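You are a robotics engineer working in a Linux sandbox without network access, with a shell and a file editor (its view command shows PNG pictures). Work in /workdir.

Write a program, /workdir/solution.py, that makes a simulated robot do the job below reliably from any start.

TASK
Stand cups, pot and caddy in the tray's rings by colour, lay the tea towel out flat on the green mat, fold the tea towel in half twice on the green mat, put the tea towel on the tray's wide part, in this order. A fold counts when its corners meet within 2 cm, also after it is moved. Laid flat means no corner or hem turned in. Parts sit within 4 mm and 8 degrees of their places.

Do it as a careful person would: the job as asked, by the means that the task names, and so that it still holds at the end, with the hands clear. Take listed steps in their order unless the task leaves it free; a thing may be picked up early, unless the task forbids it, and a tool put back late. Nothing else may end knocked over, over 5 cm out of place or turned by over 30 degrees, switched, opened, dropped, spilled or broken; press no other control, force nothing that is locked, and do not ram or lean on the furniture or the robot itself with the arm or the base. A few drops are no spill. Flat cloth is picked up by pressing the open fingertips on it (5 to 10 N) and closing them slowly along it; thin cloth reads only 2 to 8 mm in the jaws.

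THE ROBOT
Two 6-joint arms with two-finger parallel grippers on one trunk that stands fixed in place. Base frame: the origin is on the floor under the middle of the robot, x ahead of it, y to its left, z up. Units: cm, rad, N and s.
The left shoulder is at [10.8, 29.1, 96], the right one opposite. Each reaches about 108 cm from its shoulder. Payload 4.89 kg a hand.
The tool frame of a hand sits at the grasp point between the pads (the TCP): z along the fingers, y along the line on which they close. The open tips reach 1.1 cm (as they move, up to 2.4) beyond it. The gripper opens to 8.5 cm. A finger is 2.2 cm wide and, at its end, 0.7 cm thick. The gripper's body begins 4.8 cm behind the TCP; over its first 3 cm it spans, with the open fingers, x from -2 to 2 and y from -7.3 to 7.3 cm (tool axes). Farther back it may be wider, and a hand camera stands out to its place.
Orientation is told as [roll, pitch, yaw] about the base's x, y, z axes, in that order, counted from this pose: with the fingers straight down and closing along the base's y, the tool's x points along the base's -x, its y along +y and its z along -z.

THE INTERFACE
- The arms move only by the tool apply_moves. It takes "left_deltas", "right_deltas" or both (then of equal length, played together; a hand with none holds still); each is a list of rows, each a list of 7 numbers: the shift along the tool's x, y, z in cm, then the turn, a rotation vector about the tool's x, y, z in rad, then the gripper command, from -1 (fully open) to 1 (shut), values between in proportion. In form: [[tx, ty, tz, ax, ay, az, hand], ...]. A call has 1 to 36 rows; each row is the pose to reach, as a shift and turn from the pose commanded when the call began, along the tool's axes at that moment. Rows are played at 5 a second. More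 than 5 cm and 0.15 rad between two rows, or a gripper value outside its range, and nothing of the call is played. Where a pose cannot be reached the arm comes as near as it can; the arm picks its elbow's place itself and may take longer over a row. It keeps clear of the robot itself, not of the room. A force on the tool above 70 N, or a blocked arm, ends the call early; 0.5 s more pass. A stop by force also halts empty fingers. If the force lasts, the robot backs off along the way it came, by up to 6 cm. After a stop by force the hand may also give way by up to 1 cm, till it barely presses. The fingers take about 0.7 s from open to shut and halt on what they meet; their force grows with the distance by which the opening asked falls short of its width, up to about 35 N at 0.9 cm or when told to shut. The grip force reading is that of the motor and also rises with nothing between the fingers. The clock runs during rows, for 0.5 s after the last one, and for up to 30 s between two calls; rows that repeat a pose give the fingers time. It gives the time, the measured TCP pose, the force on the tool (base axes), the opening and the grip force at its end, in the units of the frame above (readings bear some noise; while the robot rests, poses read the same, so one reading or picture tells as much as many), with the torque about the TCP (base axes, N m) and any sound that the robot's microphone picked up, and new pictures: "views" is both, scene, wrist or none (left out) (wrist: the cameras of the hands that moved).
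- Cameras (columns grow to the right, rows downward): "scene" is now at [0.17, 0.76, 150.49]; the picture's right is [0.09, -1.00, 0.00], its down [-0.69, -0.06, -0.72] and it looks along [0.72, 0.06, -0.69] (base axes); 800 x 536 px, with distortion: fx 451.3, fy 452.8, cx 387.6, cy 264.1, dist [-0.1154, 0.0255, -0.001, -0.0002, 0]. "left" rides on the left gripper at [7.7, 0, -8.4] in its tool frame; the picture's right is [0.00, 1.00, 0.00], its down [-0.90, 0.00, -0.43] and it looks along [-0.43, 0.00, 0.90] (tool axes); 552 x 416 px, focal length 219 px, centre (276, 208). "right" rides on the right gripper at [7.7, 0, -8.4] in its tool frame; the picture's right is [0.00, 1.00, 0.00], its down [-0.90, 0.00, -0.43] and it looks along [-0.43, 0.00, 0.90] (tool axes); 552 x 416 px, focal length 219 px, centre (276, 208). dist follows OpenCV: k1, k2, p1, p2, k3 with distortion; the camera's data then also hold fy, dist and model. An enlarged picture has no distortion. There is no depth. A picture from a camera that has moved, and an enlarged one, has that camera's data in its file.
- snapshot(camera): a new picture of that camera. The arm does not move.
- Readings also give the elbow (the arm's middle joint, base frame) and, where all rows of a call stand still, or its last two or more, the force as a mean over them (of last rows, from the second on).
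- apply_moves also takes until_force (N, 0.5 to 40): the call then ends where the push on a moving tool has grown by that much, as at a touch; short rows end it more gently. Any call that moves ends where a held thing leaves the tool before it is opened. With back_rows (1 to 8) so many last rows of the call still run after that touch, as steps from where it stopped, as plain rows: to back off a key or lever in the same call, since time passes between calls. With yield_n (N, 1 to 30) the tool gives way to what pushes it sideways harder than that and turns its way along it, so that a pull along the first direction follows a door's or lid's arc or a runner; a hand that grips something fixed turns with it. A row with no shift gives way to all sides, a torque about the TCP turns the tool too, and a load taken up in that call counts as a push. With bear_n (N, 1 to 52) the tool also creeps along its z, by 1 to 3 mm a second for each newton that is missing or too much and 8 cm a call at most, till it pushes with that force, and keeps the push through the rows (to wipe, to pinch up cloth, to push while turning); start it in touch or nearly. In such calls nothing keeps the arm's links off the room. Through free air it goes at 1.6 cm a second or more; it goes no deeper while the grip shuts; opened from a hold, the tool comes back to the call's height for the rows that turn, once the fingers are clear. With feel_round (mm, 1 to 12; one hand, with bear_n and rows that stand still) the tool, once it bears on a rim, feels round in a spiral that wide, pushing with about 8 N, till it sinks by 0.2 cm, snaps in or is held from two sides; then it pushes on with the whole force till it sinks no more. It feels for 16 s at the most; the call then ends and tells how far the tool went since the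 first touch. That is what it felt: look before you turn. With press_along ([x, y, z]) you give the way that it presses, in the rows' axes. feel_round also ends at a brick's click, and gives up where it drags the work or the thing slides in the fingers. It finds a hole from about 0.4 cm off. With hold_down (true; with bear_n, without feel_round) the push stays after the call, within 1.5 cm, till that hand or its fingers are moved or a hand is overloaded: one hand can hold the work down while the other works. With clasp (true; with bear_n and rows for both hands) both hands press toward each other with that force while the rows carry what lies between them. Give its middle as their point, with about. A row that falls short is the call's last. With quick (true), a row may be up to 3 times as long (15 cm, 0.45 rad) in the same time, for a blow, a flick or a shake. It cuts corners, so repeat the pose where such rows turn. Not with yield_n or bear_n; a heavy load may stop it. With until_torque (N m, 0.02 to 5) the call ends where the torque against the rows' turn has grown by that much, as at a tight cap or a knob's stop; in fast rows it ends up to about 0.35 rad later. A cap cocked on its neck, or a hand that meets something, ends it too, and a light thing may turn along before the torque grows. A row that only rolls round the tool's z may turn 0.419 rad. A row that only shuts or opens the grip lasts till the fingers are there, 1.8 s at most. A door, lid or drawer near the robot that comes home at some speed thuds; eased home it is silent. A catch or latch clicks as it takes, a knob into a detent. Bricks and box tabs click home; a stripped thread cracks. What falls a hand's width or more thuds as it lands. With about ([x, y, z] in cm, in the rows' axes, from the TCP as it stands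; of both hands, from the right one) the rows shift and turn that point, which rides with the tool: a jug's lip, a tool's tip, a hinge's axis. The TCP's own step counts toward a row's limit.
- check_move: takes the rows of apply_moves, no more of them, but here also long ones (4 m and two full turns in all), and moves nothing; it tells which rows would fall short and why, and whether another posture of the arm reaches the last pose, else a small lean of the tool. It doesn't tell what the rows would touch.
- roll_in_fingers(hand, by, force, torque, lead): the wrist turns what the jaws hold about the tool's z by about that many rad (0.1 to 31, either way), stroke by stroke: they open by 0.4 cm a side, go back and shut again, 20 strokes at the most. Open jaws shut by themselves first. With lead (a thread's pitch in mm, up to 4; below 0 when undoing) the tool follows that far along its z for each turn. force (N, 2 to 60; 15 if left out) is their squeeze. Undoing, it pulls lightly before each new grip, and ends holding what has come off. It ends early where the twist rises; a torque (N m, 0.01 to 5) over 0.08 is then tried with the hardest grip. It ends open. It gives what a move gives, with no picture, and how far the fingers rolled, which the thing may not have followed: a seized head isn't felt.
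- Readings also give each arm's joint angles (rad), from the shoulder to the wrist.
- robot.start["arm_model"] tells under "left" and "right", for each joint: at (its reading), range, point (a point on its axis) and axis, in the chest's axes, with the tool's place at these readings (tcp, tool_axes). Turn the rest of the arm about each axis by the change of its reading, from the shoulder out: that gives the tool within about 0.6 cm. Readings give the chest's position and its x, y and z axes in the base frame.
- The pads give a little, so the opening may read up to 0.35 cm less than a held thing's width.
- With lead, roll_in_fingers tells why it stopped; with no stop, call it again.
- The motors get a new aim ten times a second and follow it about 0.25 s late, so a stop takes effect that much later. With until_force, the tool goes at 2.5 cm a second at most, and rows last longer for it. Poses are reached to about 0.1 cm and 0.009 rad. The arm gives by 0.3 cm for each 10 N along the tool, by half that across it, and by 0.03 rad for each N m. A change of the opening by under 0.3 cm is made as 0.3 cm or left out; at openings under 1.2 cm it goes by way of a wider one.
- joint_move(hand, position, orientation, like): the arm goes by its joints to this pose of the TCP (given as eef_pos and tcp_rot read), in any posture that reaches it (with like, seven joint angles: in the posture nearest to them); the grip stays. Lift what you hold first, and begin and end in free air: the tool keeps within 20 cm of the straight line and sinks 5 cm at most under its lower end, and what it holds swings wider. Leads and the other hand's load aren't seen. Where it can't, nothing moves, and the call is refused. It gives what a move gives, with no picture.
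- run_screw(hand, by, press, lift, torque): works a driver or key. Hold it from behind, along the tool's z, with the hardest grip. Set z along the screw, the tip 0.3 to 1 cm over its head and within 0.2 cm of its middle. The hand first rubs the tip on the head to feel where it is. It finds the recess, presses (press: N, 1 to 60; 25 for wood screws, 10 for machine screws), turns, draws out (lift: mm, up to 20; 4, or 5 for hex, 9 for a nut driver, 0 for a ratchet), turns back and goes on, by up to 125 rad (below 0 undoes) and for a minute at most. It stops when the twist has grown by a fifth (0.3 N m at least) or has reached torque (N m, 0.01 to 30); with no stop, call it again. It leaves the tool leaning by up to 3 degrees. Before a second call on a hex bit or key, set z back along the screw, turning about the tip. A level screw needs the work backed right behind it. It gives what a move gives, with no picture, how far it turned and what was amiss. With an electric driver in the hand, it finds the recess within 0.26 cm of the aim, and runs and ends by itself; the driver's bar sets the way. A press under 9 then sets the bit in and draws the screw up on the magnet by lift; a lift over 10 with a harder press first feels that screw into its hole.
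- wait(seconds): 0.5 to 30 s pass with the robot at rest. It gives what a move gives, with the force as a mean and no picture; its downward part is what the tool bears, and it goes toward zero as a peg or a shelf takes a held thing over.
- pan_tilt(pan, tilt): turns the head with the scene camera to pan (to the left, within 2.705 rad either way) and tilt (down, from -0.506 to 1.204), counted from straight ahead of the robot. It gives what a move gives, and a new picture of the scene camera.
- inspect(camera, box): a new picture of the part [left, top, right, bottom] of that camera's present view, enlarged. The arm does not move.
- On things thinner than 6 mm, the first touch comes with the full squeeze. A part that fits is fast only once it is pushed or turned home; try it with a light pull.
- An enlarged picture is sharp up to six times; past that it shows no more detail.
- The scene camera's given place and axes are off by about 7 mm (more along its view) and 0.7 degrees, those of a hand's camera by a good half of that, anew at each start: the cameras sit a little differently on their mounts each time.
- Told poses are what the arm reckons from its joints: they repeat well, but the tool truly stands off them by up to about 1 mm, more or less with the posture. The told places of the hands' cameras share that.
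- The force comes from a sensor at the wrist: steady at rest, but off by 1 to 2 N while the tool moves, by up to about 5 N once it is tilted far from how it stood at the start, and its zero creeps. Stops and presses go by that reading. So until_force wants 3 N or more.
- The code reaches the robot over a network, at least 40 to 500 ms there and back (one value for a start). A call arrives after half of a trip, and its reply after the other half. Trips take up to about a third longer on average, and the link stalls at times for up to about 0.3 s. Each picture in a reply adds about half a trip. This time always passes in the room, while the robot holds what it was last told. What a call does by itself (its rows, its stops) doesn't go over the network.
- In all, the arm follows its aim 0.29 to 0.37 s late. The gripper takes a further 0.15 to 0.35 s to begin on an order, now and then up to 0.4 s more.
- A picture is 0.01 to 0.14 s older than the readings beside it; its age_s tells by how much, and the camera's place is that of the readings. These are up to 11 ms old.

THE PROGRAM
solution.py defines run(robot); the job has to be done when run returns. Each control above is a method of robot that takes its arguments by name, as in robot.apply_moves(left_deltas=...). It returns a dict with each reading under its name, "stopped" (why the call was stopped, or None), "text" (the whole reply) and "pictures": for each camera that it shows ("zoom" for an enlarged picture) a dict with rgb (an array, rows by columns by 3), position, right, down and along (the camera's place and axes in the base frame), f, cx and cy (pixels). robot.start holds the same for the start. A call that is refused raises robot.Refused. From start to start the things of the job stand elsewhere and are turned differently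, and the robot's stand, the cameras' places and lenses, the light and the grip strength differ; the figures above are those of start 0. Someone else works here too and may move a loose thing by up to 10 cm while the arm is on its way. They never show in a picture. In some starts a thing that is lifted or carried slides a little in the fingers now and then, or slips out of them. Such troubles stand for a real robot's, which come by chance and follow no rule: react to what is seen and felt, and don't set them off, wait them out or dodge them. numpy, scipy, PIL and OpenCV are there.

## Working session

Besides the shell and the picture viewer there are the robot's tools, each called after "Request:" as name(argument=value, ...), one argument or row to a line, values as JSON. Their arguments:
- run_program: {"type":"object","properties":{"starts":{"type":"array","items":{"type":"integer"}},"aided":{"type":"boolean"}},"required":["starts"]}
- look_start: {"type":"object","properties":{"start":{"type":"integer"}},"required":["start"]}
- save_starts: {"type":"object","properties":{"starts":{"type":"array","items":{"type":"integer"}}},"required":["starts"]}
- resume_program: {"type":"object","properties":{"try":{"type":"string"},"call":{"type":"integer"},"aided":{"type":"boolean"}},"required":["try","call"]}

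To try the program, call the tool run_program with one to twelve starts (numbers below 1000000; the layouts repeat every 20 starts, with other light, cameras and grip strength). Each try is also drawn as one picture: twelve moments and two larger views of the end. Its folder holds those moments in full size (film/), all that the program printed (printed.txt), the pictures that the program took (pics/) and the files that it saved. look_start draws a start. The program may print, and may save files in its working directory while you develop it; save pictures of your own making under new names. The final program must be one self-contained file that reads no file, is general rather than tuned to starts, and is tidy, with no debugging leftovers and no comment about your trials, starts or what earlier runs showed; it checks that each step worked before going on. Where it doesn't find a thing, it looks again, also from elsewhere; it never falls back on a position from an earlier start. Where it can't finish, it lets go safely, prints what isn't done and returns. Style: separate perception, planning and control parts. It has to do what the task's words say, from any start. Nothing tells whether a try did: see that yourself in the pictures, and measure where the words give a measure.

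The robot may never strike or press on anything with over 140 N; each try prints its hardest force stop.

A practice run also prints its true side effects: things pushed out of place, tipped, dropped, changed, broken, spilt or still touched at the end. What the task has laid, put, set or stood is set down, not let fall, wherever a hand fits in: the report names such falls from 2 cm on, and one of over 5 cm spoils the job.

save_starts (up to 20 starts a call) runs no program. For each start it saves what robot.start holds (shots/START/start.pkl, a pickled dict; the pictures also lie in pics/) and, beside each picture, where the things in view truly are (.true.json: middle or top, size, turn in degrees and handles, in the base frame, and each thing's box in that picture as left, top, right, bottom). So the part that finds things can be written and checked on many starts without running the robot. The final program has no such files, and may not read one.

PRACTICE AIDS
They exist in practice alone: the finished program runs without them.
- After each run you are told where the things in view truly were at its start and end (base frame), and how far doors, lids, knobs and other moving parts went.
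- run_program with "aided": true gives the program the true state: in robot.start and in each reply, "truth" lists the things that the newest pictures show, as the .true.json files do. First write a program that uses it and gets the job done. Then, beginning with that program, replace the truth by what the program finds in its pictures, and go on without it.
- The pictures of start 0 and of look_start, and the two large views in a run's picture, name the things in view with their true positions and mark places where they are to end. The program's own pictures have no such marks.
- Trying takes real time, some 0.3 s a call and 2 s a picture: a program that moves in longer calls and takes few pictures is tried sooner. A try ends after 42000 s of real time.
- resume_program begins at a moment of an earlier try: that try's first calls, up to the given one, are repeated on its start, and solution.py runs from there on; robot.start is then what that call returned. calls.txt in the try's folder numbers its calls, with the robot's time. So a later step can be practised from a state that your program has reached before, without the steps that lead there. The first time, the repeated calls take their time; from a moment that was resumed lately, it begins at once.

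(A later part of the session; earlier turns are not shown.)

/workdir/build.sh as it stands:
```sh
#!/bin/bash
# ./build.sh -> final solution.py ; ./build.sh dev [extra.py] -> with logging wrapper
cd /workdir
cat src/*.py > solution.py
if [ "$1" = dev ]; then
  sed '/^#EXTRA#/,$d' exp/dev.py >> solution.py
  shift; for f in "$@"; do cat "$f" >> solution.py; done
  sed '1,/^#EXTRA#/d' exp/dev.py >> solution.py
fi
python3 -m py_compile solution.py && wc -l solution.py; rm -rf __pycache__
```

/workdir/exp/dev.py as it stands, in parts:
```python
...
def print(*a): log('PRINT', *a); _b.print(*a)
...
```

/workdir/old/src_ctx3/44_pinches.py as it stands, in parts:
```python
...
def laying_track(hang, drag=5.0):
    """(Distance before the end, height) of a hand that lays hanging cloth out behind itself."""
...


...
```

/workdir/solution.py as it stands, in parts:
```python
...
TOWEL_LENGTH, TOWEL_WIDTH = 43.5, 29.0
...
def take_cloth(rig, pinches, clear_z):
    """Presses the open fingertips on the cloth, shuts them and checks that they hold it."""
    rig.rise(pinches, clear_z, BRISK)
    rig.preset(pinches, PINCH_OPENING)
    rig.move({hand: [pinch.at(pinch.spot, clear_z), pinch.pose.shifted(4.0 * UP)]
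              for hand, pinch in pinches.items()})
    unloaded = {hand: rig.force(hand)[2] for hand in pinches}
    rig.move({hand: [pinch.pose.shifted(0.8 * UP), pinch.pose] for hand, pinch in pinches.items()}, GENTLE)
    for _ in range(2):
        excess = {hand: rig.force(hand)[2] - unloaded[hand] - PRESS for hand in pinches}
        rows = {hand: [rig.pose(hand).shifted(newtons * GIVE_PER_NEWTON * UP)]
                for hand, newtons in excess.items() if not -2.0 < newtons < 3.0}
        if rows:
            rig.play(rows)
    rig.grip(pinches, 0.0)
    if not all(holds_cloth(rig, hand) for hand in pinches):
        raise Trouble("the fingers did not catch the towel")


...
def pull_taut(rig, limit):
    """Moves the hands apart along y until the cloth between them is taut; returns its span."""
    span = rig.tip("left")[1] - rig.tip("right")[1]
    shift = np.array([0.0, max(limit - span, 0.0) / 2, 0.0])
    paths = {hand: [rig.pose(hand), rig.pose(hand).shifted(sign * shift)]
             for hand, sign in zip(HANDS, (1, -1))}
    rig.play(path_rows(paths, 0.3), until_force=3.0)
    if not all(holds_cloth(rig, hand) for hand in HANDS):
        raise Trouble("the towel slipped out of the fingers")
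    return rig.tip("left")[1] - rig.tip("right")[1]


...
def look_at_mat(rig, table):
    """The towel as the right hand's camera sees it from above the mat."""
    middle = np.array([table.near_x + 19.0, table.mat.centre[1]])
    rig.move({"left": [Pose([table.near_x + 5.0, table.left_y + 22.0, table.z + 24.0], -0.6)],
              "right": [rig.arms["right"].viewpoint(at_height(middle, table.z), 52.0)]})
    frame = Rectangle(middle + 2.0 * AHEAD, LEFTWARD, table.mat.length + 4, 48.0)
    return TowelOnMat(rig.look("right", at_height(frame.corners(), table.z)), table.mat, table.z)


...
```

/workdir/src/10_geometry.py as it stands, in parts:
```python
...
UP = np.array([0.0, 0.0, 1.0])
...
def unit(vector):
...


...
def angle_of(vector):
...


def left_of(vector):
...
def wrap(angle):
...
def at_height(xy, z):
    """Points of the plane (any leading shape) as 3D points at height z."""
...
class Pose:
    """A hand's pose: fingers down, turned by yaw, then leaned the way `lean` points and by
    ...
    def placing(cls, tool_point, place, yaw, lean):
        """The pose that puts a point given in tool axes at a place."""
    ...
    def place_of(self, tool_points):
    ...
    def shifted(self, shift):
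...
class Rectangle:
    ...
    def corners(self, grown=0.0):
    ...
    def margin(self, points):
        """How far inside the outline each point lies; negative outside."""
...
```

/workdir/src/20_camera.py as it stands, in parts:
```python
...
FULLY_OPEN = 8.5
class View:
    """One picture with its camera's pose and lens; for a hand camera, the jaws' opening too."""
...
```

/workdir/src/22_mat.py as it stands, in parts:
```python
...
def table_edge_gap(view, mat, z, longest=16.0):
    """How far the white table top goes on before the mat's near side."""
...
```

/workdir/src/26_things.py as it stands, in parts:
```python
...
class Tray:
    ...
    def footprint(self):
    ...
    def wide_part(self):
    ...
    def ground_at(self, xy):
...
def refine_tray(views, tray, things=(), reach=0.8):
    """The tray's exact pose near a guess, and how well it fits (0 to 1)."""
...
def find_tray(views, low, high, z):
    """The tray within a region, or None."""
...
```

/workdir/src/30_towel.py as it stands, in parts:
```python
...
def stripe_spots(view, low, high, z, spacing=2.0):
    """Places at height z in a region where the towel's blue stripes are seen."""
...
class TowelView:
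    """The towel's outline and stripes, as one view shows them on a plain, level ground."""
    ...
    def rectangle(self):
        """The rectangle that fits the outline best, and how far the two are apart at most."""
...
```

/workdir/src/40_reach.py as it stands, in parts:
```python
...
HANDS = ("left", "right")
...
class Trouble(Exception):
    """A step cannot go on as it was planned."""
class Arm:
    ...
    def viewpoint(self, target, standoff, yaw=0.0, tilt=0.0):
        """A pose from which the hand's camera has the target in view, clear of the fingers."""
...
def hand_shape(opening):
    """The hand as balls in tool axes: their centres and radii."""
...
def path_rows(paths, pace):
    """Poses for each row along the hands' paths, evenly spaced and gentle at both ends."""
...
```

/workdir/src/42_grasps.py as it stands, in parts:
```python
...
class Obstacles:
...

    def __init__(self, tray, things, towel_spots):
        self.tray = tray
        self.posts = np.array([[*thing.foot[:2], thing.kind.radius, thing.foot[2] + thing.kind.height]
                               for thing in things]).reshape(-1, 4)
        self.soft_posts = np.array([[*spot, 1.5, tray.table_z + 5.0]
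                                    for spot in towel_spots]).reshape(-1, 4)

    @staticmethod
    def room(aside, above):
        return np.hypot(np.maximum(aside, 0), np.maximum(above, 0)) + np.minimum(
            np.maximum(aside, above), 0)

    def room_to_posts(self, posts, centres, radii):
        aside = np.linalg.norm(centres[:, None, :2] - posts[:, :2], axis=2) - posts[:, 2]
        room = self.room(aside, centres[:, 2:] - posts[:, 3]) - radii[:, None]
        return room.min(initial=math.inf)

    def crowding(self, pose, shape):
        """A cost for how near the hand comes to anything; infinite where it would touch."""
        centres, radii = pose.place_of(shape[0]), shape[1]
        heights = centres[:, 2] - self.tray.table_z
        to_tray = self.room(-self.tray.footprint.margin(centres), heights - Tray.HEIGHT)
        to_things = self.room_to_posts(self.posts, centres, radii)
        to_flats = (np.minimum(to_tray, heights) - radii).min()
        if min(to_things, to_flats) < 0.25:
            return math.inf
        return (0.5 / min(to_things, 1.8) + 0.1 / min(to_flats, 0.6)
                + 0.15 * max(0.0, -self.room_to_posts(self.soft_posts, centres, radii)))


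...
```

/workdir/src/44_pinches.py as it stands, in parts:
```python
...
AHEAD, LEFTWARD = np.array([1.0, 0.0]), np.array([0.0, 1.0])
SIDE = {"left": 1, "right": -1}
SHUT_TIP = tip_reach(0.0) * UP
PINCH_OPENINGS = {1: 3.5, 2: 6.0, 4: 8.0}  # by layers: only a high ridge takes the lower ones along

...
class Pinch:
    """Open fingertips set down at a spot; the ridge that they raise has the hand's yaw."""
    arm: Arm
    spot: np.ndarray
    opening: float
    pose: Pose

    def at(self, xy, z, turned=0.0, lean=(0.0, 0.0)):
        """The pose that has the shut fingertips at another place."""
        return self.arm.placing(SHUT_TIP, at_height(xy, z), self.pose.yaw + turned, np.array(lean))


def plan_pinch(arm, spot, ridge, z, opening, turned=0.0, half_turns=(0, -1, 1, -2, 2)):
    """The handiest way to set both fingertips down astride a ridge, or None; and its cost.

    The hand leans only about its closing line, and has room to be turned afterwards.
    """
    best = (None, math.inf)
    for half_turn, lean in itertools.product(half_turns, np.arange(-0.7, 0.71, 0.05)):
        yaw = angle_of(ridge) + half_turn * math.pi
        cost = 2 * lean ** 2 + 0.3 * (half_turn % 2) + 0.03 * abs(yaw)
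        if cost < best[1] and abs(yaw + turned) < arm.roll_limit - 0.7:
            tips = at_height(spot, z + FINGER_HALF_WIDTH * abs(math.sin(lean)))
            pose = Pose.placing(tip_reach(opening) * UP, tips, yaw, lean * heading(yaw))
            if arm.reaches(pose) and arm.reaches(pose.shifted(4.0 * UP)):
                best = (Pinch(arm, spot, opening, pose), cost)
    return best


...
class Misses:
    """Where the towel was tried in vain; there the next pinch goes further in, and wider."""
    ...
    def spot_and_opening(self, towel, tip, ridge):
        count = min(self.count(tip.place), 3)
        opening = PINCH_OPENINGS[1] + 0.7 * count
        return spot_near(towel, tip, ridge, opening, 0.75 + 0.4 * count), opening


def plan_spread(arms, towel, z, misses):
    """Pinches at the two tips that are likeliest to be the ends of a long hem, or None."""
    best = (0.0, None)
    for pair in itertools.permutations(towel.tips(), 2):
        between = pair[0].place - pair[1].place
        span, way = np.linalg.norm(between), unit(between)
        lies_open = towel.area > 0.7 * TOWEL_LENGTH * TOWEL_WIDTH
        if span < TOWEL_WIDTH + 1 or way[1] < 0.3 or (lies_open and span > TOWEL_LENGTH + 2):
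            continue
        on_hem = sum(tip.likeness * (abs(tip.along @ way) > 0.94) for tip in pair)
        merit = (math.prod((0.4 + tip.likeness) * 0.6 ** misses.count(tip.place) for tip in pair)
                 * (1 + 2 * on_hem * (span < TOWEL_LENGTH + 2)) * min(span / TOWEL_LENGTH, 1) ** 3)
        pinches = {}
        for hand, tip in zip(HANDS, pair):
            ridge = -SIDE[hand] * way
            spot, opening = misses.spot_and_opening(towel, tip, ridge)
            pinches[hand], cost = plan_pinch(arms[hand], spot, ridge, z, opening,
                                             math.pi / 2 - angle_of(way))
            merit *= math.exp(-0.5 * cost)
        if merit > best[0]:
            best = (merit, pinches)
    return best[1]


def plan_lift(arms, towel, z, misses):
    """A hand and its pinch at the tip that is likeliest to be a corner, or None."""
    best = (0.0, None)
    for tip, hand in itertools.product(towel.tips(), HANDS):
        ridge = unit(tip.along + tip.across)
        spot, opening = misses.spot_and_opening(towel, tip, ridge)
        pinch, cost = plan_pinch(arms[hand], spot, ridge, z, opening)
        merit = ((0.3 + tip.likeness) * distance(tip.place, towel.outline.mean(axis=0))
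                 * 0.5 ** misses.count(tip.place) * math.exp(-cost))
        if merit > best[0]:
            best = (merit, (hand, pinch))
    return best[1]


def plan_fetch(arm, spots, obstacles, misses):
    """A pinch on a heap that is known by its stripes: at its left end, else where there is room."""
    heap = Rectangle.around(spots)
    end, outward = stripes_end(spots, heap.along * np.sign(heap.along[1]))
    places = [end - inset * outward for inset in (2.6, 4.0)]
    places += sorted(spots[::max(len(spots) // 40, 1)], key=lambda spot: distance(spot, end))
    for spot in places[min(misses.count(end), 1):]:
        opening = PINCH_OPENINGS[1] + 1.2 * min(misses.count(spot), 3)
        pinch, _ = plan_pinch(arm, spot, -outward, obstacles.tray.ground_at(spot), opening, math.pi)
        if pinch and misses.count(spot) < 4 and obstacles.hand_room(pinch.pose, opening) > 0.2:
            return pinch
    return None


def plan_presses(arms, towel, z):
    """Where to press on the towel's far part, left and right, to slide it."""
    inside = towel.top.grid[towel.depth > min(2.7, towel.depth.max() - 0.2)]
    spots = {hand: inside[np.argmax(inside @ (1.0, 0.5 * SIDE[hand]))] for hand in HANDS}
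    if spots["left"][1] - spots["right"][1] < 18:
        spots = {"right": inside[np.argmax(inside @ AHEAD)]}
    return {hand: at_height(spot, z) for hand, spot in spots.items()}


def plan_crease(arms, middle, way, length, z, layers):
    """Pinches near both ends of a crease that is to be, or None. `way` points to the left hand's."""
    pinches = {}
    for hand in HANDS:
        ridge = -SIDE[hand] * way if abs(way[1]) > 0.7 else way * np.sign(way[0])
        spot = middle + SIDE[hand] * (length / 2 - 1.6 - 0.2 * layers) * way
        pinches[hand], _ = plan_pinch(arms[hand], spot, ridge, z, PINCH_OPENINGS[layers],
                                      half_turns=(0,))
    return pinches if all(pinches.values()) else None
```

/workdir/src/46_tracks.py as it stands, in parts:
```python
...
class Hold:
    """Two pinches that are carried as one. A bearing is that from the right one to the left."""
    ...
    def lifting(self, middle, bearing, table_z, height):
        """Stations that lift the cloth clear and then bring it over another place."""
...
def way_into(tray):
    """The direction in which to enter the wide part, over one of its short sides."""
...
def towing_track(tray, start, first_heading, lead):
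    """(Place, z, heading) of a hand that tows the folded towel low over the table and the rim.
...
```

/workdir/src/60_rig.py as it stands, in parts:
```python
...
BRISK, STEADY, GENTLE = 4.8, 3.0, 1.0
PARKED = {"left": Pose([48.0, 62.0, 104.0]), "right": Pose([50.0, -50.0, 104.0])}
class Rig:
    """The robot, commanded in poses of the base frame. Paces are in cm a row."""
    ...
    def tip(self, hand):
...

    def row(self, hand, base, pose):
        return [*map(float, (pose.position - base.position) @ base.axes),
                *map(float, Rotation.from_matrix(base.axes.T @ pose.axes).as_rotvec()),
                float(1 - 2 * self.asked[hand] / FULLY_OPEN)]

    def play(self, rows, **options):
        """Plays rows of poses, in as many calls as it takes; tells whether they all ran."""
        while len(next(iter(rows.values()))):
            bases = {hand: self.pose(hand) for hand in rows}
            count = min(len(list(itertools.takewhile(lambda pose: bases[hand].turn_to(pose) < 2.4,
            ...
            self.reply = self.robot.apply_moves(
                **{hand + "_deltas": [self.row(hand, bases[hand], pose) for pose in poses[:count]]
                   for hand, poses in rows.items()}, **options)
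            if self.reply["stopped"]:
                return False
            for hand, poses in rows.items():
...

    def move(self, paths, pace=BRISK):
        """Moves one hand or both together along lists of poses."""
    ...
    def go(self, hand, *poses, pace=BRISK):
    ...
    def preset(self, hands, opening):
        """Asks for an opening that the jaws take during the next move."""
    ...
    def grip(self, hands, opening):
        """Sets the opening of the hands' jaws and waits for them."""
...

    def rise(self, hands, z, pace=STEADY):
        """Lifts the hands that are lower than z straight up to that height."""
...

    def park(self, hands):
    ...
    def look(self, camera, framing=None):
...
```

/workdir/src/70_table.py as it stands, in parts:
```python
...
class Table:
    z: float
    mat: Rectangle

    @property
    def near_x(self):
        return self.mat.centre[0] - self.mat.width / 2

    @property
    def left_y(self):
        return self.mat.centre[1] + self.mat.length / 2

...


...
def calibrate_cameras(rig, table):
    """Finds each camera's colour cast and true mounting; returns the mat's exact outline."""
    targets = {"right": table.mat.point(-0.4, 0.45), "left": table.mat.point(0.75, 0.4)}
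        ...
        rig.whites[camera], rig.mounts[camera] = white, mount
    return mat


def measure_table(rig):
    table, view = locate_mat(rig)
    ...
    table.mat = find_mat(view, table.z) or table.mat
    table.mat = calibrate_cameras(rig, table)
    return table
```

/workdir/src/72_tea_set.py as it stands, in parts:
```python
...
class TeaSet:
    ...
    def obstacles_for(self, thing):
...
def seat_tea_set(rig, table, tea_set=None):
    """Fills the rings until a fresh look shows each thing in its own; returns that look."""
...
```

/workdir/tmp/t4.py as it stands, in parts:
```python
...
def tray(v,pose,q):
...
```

```bash
cd /workdir; python3 - <<'E'
import re
def sub(f,a,b):
    s=open(f).read(); assert s.count(a)==1,(f,a,s.count(a)); open(f,'w').write(s.replace(a,b))
f='src/44_pinches.py'
sub(f,'''    spot: np.ndarray
    opening: float''','''    spot: np.ndarray
    ridge: np.ndarray
    opening: float''')
sub(f,'Pinch(arm, spot, opening, pose)','Pinch(arm, spot, ridge, opening, pose)')
sub(f,'''PINCH_OPENINGS = {1''','''TRAIL = {hand: unit([0.48, side]) for hand, side in SIDE.items()}  # from a hand to the tail it lays
PINCH_OPENINGS = {1''')
sub(f,'''def plan_pinch(arm, spot, ridge, z, opening, turned=0.0, half_turns=(0, -1, 1, -2, 2)):
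    """The handiest way to set both fingertips down astride a ridge, or None; and its cost.

    The hand leans only about its closing line, and has room to be turned afterwards.
    """
    best = (None, math.inf)
''','''def turn_between(first, second):
    return wrap(angle_of(second) - angle_of(first))


def plan_pinch(arm, spot, ridge, z, opening, later_ridge=None):
    """The handiest way to set both fingertips down astride a ridge, or None; and its cost.

    The hand leans only about its closing line. With a later ridge, it may face either way,
    and has room to be turned to that.
    """
    half_turns = (0,) if later_ridge is None else (0, -1, 1, -2, 2)
    turned = 0.0 if later_ridge is None else turn_between(ridge, later_ridge)
    best = (None, math.inf)
''')
sub(f,'''                                             math.pi / 2 - angle_of(way))''','''                                             -SIDE[hand] * LEFTWARD)''')
sub(f,'''        pinch, cost = plan_pinch(arms[hand], spot, ridge, z, opening)''','''        pinch, cost = plan_pinch(arms[hand], spot, ridge, z, opening, TRAIL[hand])''')
sub(f,'''        pinch, _ = plan_pinch(arm, spot, -outward, obstacles.tray.ground_at(spot), opening, math.pi)
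        if pinch and misses.count(spot) < 4 and obstacles.hand_room(pinch.pose, opening) > 0.2:
''','''        z = obstacles.tray.ground_at(spot)
        pinch, _ = plan_pinch(arm, spot, -outward, z, opening, TRAIL["left"])
        if pinch and misses.count(spot) < 4 and obstacles.leave_room_for(pinch):
''')
sub(f,'''        pinches[hand], _ = plan_pinch(arms[hand], spot, ridge, z, PINCH_OPENINGS[layers],
                                      half_turns=(0,))''','''        pinches[hand], _ = plan_pinch(arms[hand], spot, ridge, z, PINCH_OPENINGS[layers])''')
sub(f,'def plan_presses(arms, towel, z):','def press_spots(towel):')
sub(f,'''        spots = {"right": inside[np.argmax(inside @ AHEAD)]}
    return {hand: at_height(spot, z) for hand, spot in spots.items()}
''','''        return {"right": inside[np.argmax(inside @ AHEAD)]}
    return spots


def plan_slide(arm, spot, shift, z):
    """The first and last pose of a hand that presses on the cloth and slides it."""
    opening = PINCH_OPENINGS[1]
    pinch, _ = plan_pinch(arm, spot + shift, AHEAD, z, opening)
    if pinch is None:
        raise Trouble("the towel's far side is out of reach")
    return pinch.pose.shifted(-at_height(shift, 0.0)), pinch.pose
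''')
sub('src/44_pinches.py','''    opening = PINCH_OPENINGS[1]
    pinch, _ = plan_pinch(arm, spot + shift, AHEAD, z, opening)''','''    pinch, _ = plan_pinch(arm, spot + shift, AHEAD, z, PINCH_OPENINGS[1])''')
sub('src/42_grasps.py','''    def crowding(self, pose, shape):''','''    def leave_room_for(self, pinch):
        """Whether a hand that pinches cloth is clear of the things and of the tray's walls."""
        centres, radii = hand_shape(pinch.opening)
        room = max(-self.tray.footprint.margin(pinch.spot), self.tray.wide_part.margin(pinch.spot))
        return (room > pinch.opening / 2 + 1.3
                and self.room_to_posts(self.posts, pinch.pose.place_of(centres), radii) > 0.5)

    def crowding(self, pose, shape):''')
f='src/60_rig.py'
sub(f,'''    def row(self, hand, base, pose):
        return [*map(float, (pose.position - base.position) @ base.axes),
                *map(float, Rotation.from_matrix(base.axes.T @ pose.axes).as_rotvec()),
                float(1 - 2 * self.asked[hand] / FULLY_OPEN)]
''','''    @staticmethod
    def row(base, pose, opening):
        return [*map(float, (pose.position - base.position) @ base.axes),
                *map(float, Rotation.from_matrix(base.axes.T @ pose.axes).as_rotvec()),
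                float(1 - 2 * opening / FULLY_OPEN)]
''')
sub(f,'''                **{hand + "_deltas": [self.row(hand, bases[hand], pose) for pose in poses[:count]]
                   for hand, poses in rows.items()}, **options)''','''                **{hand + "_deltas": [self.row(bases[hand], pose, self.asked[hand])
                                      for pose in poses[:count]]
                   for hand, poses in rows.items()}, **options)''')
sub(f,'''    def rise(self, hands, z, pace=STEADY):''','''    def sweep_jaws(self, hands, opening, press, lead):
        """Shuts the jaws, or opens them from shut, slowly and with their tips pressing down.

        With a lead other than zero, only the finger on that side moves over the ground.
        """
        count, deltas = round(max(opening, *map(self.asked.get, hands)) / 0.45) - 1, {}
        for hand in hands:
            base, wide = self.pose(hand), max(opening, self.asked[hand])
            steps = [wide, wide, *np.linspace(wide, 1.3, count), 0.0, 0.0][::-1 if opening else 1]
            deltas[hand + "_deltas"] = [
                self.row(base, base.shifted(at_height(lead, 0.0) * (step - steps[0]) / 2), step)
                for step in steps]
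        self.reply = self.robot.apply_moves(**deltas, bear_n=press)
        self.preset(hands, opening)

    def rise(self, hands, z, pace=STEADY):''')
f='src/70_table.py'
sub(f,'''    mat: Rectangle

''','''    mat: Rectangle
    edge_gap: float = 0.0

''')
sub(f,'''    """Finds each camera's colour cast and true mounting; returns the mat's exact outline."""''','''    """Finds each camera's colour cast and true mounting.

    Returns the mat's exact outline and the right hand's views of it.
    """''')
sub(f,'''    return mat


def measure''','''    return mat, [View(shot, rig.mounts["right"], rig.whites["right"], FULLY_OPEN)
                 for shot in pictures["right"]]


def measure''')
sub(f,'''    table.mat = calibrate_cameras(rig, table)
''','''    table.mat, views = calibrate_cameras(rig, table)
    table.edge_gap = np.median([table_edge_gap(view, table.mat, table.z) for view in views])
''')
E
cat > src/62_cloth.py <<'E'


# ======================================================================================
# Control: pinching, stretching, sliding and letting go of cloth
# ======================================================================================

PINCH_PRESS, SLIDE_PRESS, SPREAD_PRESS = 8.0, 5.0, 4.0


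def set_fingertips_down(rig, poses, clear_z):
    """Brings the hands by way of a clear height to just above the poses."""
    rig.rise(poses, clear_z, BRISK)
    rig.move({hand: [rig.arms[hand].placing(np.zeros(3), at_height(pose.position, clear_z), pose.yaw,
                                            pose.lean), pose.shifted(3.5 * UP)]
              for hand, pose in poses.items()})
    rig.move({hand: [pose.shifted(0.4 * UP)] for hand, pose in poses.items()}, GENTLE)


def take_cloth(rig, pinches, clear_z, lead=(0.0, 0.0)):
    """Presses the open fingertips on the cloth, shuts them and checks that they hold it."""
    for hand, pinch in pinches.items():
        rig.preset([hand], pinch.opening)
    set_fingertips_down(rig, {hand: pinch.pose for hand, pinch in pinches.items()}, clear_z)
    rig.sweep_jaws(pinches, 0.0, PINCH_PRESS, lead)
    if not all(holds_cloth(rig, hand) for hand in pinches):
        raise Trouble("the fingers did not catch the towel")


def holds_cloth(rig, hand):
    return rig.asked[hand] == 0.0 and rig.opening(hand) > 0.07


def carry_cloth(rig, paths, pace):
    rig.move(paths, pace)
    if not all(holds_cloth(rig, hand) for hand in paths):
        raise Trouble("the towel slipped out of the fingers")


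def pull_taut(rig):
    """Moves the hands apart along y until the cloth between them is taut; returns its span."""
    def span():
        return rig.tip("left")[1] - rig.tip("right")[1]

    shift = at_height(LEFTWARD * max(math.hypot(TOWEL_LENGTH, TOWEL_WIDTH) - span(), 0.0) / 2, 0.0)
    paths = {hand: [rig.pose(hand), rig.pose(hand).shifted(SIDE[hand] * shift)] for hand in HANDS}
    rig.play(path_rows(paths, 0.3), until_force=3.0)
    if not all(holds_cloth(rig, hand) for hand in HANDS):
        raise Trouble("the towel slipped out of the fingers")
    return span()


def slide_cloth(rig, slides, clear_z):
    """Presses the open fingertips on the cloth at the first poses and slides it to the last."""
    rig.preset(slides, PINCH_OPENINGS[1])
    set_fingertips_down(rig, {hand: first for hand, (first, _) in slides.items()}, clear_z)
    rows = path_rows({hand: [first.shifted(0.4 * UP), last.shifted(0.4 * UP)]
                      for hand, (first, last) in slides.items()}, GENTLE)
    rig.play({hand: [rig.pose(hand)] * 3 + poses for hand, poses in rows.items()}, bear_n=SLIDE_PRESS)
    rig.rise(slides, clear_z)


def release_cloth(rig, hands, clear_z):
    """Opens the jaws and draws the fingers back along themselves, then up."""
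    rig.grip(hands, 2.8)
    rig.move({hand: [pose.shifted(-5.0 * pose.axes[:, 2])]
              for hand in hands for pose in [rig.pose(hand)]}, 2.0)
    rig.rise(hands, clear_z, BRISK)
E
cat > src/74_towel.py <<'E'


# ======================================================================================
# The job: laying the towel out flat
# ======================================================================================

FLAT_GAP = 2.5  # between the mat's near side and the spread towel


def clear_of_mat(table):
    return {hand: Pose([table.near_x + 5.0, table.mat.centre[1] + side * 49.0, table.z + 24.0],
                       -0.6 * side) for hand, side in SIDE.items()}


def look_at_mat(rig, table):
    """The towel as the right hand's camera sees it from above the mat."""
    middle = np.array([table.near_x + 19.0, table.mat.centre[1]])
    rig.move({"left": [clear_of_mat(table)["left"]],
              "right": [rig.arms["right"].viewpoint(at_height(middle, table.z), 52.0)]})
    frame = Rectangle(middle + 2.0 * AHEAD, LEFTWARD, table.mat.length + 4, 48.0)
    view = rig.look("right", at_height(frame.corners(), table.z))
    return TowelView(view, table.mat, table.z, is_green)


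def draw_out(rig, table, hand, pinch):
    """Lifts the pinched towel till it hangs freely and draws it out across the mat."""
    other = HANDS[1 - HANDS.index(hand)]
    hang = math.hypot(TOWEL_LENGTH, TOWEL_WIDTH) - 3.0
    last = np.array([table.near_x + 4.5, table.mat.centre[1] - SIDE[hand] * 19.5])
    turned = turn_between(pinch.ridge, TRAIL[hand])
    rig.rise([other], table.z + 20, BRISK)
    rig.go(other, PARKED[other])
    carry_cloth(rig, {hand: [
        pinch.at(pinch.spot, table.z + 12), pinch.at(pinch.spot, table.z + hang + 1, turned / 2),
        *(pinch.at(last + (hang - gone) * TRAIL[hand], table.z + height, turned)
          for gone, height in [(0.0, hang + 1), *laying_track(hang, 0.0, 1.6)])]}, 4.0)
    release_cloth(rig, [hand], table.clear_z)


def fetch_towel(rig, table, tea_set, misses):
    """Brings the towel from the tray's side of the table onto the mat."""
    rig.park(HANDS)
    spots = stripe_spots(rig.look("scene"), *table.tray_side, table.z + 2.0)
    middle = spots.mean(axis=0) if len(spots) > 3 else np.mean(table.tray_side, axis=0)
    for standoff in (46.0, 30.0):
        rig.go("left", rig.arms["left"].viewpoint(at_height(middle, table.z), standoff, 0.0, -0.2))
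        spots = stripe_spots(rig.look("left"), middle - 30, middle + 30, table.z + 1.0, 0.25)
        if len(spots) < 40:
            raise Trouble("the towel was not found")
        middle = spots[spots[:, 1] > np.median(spots[:, 1])].mean(axis=0)
    pinch = plan_fetch(rig.arms["left"], spots, tea_set.obstacles_for(None), misses)
    if pinch is None:
        raise Trouble("the fingers cannot get at the towel")
    misses.places.append(pinch.spot)
    take_cloth(rig, {"left": pinch}, table.clear_z)
    draw_out(rig, table, "left", pinch)


def spread_out(rig, table, pinches):
    """Lifts the towel with both hands, pulls it taut and lays it out toward the robot.

    The pinched hem is let go beyond the table's edge, where the fold that a pinch leaves
    falls open.
    """
    take_cloth(rig, pinches, table.clear_z)
    hold, hang, drag = Hold(pinches), TOWEL_WIDTH - 4.2, 10.0
    first = np.array([table.near_x - table.edge_gap - 1.5 + hang + drag, table.mat.centre[1]])
    hold.span -= 1.5
    carry_cloth(rig, hold.paths(hold.lifting(first, math.pi / 2, table.z, hang + 2.5)), 4.0)
    hold.span = pull_taut(rig) - 0.5
    carry_cloth(rig, hold.paths([(first - gone * AHEAD, table.z + height, math.pi / 2)
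                                 for gone, height in laying_track(hang, drag, 2.0)]), STEADY)
    release_cloth(rig, HANDS, table.clear_z)


def slide_onto_mat(rig, table, towel):
    """Slides a towel that lies over the mat's near side away from the robot."""
    far_x = np.percentile(towel.outline[:, 0], 90)
    shift = np.clip(table.near_x + FLAT_GAP + TOWEL_WIDTH - far_x, 4.0, 15.0) * AHEAD
    slide_cloth(rig, {hand: plan_slide(rig.arms[hand], spot, shift, table.z)
                      for hand, spot in press_spots(towel).items()}, table.clear_z)


def flat_outline(towel, table):
    """The towel's rectangle if it lies open and square on the mat, with nothing turned in."""
    if towel.area < 0.95 * TOWEL_LENGTH * TOWEL_WIDTH:
        return None
    outline, misfit = towel.rectangle()
    whole = outline.length > TOWEL_LENGTH - 0.8 and outline.width > TOWEL_WIDTH - 0.7
    handy = abs(outline.along[1]) > 0.94 and outline.centre[0] < table.near_x + 20.0
    return outline if whole and handy and misfit < 1.0 else None


def open_further(rig, table, towel, misses):
    """Takes the towel on the mat by two tips if two are far enough apart, else by one."""
    pinches = plan_spread(rig.arms, towel, table.z, misses)
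    if pinches:
        misses.places += [pinch.spot for pinch in pinches.values()]
        spread_out(rig, table, pinches)
        return
    lift = plan_lift(rig.arms, towel, table.z, misses)
    if lift is None:
        raise Trouble("no tip of the towel is within reach")
    hand, pinch = lift
    misses.places.append(pinch.spot)
    take_cloth(rig, {hand: pinch}, table.clear_z)
    draw_out(rig, table, hand, pinch)


def free_hands(rig, table):
    """After a mishap: lets go of the towel, laying it down first if a hand has it in the air."""
    aloft = [hand for hand in HANDS if holds_cloth(rig, hand) and rig.tip(hand)[2] > table.z + 4][:1]
    release_cloth(rig, [hand for hand in HANDS if hand not in aloft], table.clear_z)
    for hand in aloft:
        pinch = Pinch(rig.arms[hand], rig.tip(hand)[:2], TRAIL[hand], 0.0, rig.pose(hand))
        try:
            draw_out(rig, table, hand, pinch)
        except Trouble:
            release_cloth(rig, [hand], table.clear_z)


def lay_flat(rig, table, tea_set):
    """Works on the towel until a fresh look shows it flat on the mat; returns its outline."""
    misses, slid = Misses(), False
    for _ in range(24):
        try:
            towel = look_at_mat(rig, table)
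            outline = flat_outline(towel, table)
            if outline:
                return outline
            at_near_side = (towel.outline[:, 0] < table.near_x + 0.9).sum() > 40
            slid = at_near_side and not slid
            if towel.area < 120:
                fetch_towel(rig, table, tea_set, misses)
            elif slid:
                slide_onto_mat(rig, table, towel)
            else:
                open_further(rig, table, towel, misses)
            misses = Misses()
        except Trouble as trouble:
            print(f"Looking again: {trouble}.")
            free_hands(rig, table)
    raise Trouble("the towel could not be laid flat")
E
cat > src/76_folds.py <<'E'


# ======================================================================================
# The job: folding the towel and putting it on the tray
# ======================================================================================

def folded_outline(towel, length, width, leeway):
    """The rectangle of a folded towel, provided that its layers lie on each other."""
    if towel.area < 0.7 * length * width:
        raise Trouble("the towel does not lie as it was folded")
    outline, misfit = towel.rectangle()
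    if max(outline.length - length, outline.width - width, misfit) > leeway:
        raise Trouble("the folded towel's corners do not meet")
    return outline


def fold_at(rig, table, pinches, first, way, bearing, hang, lean):
    """Lifts the towel by its crease so that the halves hang together, and lays them out."""
    if pinches is None:
        raise Trouble("the towel's middle line is out of reach")
    take_cloth(rig, pinches, table.clear_z)
    hold = Hold(pinches)
    hold.span -= 0.1
    carry_cloth(rig, hold.paths(hold.lifting(first, bearing, table.z, hang + 2.0)), STEADY)
    carry_cloth(rig, hold.paths([
        (first + gone * way, table.z + height, bearing, -lean * min(gone / hang, 1.0) * way)
        for gone, height in laying_track(hang, 8.0, 1.0 + lean)]), 2.5)
    release_cloth(rig, HANDS, table.clear_z)


def fold_first(rig, table, flat):
    """Halves the towel's length; the crease ends on the left. Returns the new outline.

    The half that ends underneath takes the longer way round the bend at the fingers, so the
    crease is pinched a little off the middle.
    """
    leftward = flat.along * np.sign(flat.along[1])
    pinches = plan_crease(rig.arms, flat.centre - 0.4 * leftward, left_of(leftward), flat.width,
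                          table.z, 1)
    first = np.array([table.near_x + FLAT_GAP + TOWEL_WIDTH / 2, table.mat.centre[1] - 15.0])
    fold_at(rig, table, pinches, first, LEFTWARD, math.pi, (TOWEL_LENGTH - PINCH_OPENINGS[1]) / 2, 0.0)
    return folded_outline(look_at_mat(rig, table), TOWEL_WIDTH, TOWEL_LENGTH / 2, 3.0)


def fold_second(rig, table, half):
    """Halves the towel's width; the crease ends on the near side. Returns the new outline."""
    away = half.along * np.sign(half.along[0])
    pinches = plan_crease(rig.arms, half.centre + 0.45 * away, left_of(away), half.width, table.z, 2)
    first = np.array([table.near_x + 25.0, half.centre[1]])
    fold_at(rig, table, pinches, first, -AHEAD, math.pi / 2, (TOWEL_WIDTH - PINCH_OPENINGS[2]) / 2, 0.6)
    return folded_outline(look_at_mat(rig, table), TOWEL_LENGTH / 2, TOWEL_WIDTH / 2, 3.0)


def sight_tray(rig, table, tea_set):
    """Looks with the head whether the tray still stands where it did, and notes it if not."""
    view = rig.look("scene", at_height(tea_set.tray.footprint.corners(8.0), table.z))
    if refine_tray([view], tea_set.tray, tea_set.things)[1] < 0.35:
        tea_set.tray = find_tray([view], *table.tray_side, table.z) or tea_set.tray


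def tow_onto_tray(rig, table, tea_set, packet):
    """Tows the folded towel by its closed end into the wide part and smooths the pinch out."""
    def tow(stations):
        carry_cloth(rig, {"left": [pinch.at(place, z, bearing - angle_of(way))
                                   for place, z, bearing in stations]}, 2.5)

    way, opening = packet.along * np.sign(packet.along[1]), PINCH_OPENINGS[4]
    lead = packet.length / 2 - 2.2 - opening
    start = packet.centre + lead * way
    pinch, _ = plan_pinch(rig.arms["left"], start + opening / 2 * way, -left_of(way), table.z + 0.3,
                          opening)
    if pinch is None:
        raise Trouble("the folded towel is out of reach")
    rig.park(["right"])
    sight_tray(rig, table, tea_set)
    take_cloth(rig, {"left": pinch}, table.clear_z, way)
    tow(towing_track(tea_set.tray, start, angle_of(way), lead)[:-10])
    sight_tray(rig, table, tea_set)
    tow(towing_track(tea_set.tray, start, angle_of(way), lead)[-10:])
    rig.sweep_jaws(["left"], opening, SPREAD_PRESS, way_into(tea_set.tray))
    rig.rise(["left"], table.clear_z)


def look_at_wide_part(rig, tray):
    place = tray.wide_part
    rig.go("left", rig.arms["left"].viewpoint(at_height(place.centre, tray.floor_z), 32.0))
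    return TowelView(rig.look("left", at_height(place.corners(2.0), tray.floor_z)), place,
                     tray.floor_z, is_wood)


def fold_onto_tray(rig, table, tea_set):
    """Spreads, folds and moves the towel; begins anew if a fold or the move goes wrong."""
    for _ in range(4):
        flat = lay_flat(rig, table, tea_set)
        try:
            packet = fold_second(rig, table, fold_first(rig, table, flat))
            tow_onto_tray(rig, table, tea_set, packet)
            folded_outline(look_at_wide_part(rig, tea_set.tray), TOWEL_LENGTH / 2, TOWEL_WIDTH / 2, 4.0)
            return
        except Trouble as trouble:
            print(f"Beginning anew with the towel: {trouble}.")
            free_hands(rig, table)
    raise Trouble("the towel could not be folded and put on the tray")
E
cat > src/90_run.py <<'E'


def run(robot):
    rig = Rig(robot)
    table = measure_table(rig)
    tea_set = seat_tea_set(rig, table)
    fold_onto_tray(rig, table, tea_set)
    seat_tea_set(rig, table, tea_set)
    rig.park(HANDS)
E
python3 - <<'E'
def sub(f,a,b):
    s=open(f).read(); assert s.count(a)==1,(f,a,s.count(a)); open(f,'w').write(s.replace(a,b))
sub('/workdir/src/70_table.py','''    @property
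    def near_x(self):''','''    @property
    def clear_z(self):
        """The height at which a hand passes over everything on the table."""
        return self.z + 13.0

    @property
    def near_x(self):''')
sub('/workdir/src/74_towel.py','''def clear_of_mat(table):
    return {hand: Pose([table.near_x + 5.0, table.mat.centre[1] + side * 49.0, table.z + 24.0],
                       -0.6 * side) for hand, side in SIDE.items()}


''','')
sub('/workdir/src/74_towel.py','[clear_of_mat(table)["left"]]','[Pose([table.near_x + 5.0, table.left_y + 22.0, table.z + 24.0], -0.6)]')
E
for f in src/[1-9]*.py; do python3 - "$f" <<'E'
import sys
f=sys.argv[1]; s=open(f).read().strip('\n'); open(f,'w').write('\n\n'+s+'\n')
E
done; ./build.sh; python3 -c "
import pickle; d=pickle.load(open('/workdir/shots/1/start.pkl','rb')); print(d['arm_model']['left']['range'])"
```

```text
2021 solution.py
[[-2.96706, 2.96706], [-1.65806, 1.95477], [0.0, 0.0], [0.03491, 2.86234], [-1.15192, 4.76475], [-2.96706, 2.96706], [-3.05433, 3.05433]]
```

```bash
cd /workdir; ls; ls src exp tmp; wc -l src/*
```

```text
build.sh
exp
old
pics
runs
shots
solution.py
src
start0
tmp
exp:
base.py
cl.py
dev.py
e1.py
e2.py
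e3.py
e4.py
e5.py
kin.py
x1.py
x2.py
x3.py
x4.py
x5.py
x6.py
x7.py
x8.py
x9.py
xl.py

src:
00_head.py
10_geometry.py
20_camera.py
22_mat.py
24_outlines.py
26_things.py
30_towel.py
40_reach.py
42_grasps.py
44_pinches.py
46_tracks.py
60_rig.py
62_cloth.py
70_table.py
72_tea_set.py
74_towel.py
76_folds.py
90_run.py

tmp:
k.py
lay.py
lg.sh
load.py
m.png
m0.png
m1.png
m2.png
m3.png
m7.pkl
mont.py
mounts.pkl
pl.sh
t1.py
t10.py
t11.py
t12.py
t2.py
t3.py
t4.py
t5.py
t6.py
t7.py
t8.py
t9.py
t_edge.py
t_towel.py
v.sh
   16 src/00_head.py
  115 src/10_geometry.py
  140 src/20_camera.py
  127 src/22_mat.py
  120 src/24_outlines.py
  223 src/26_things.py
  144 src/30_towel.py
   96 src/40_reach.py
  102 src/42_grasps.py
  154 src/44_pinches.py
   77 src/46_tracks.py
  135 src/60_rig.py
   67 src/62_cloth.py
   95 src/70_table.py
  160 src/72_tea_set.py
  138 src/74_towel.py
  103 src/76_folds.py
    9 src/90_run.py
 2021 total
```

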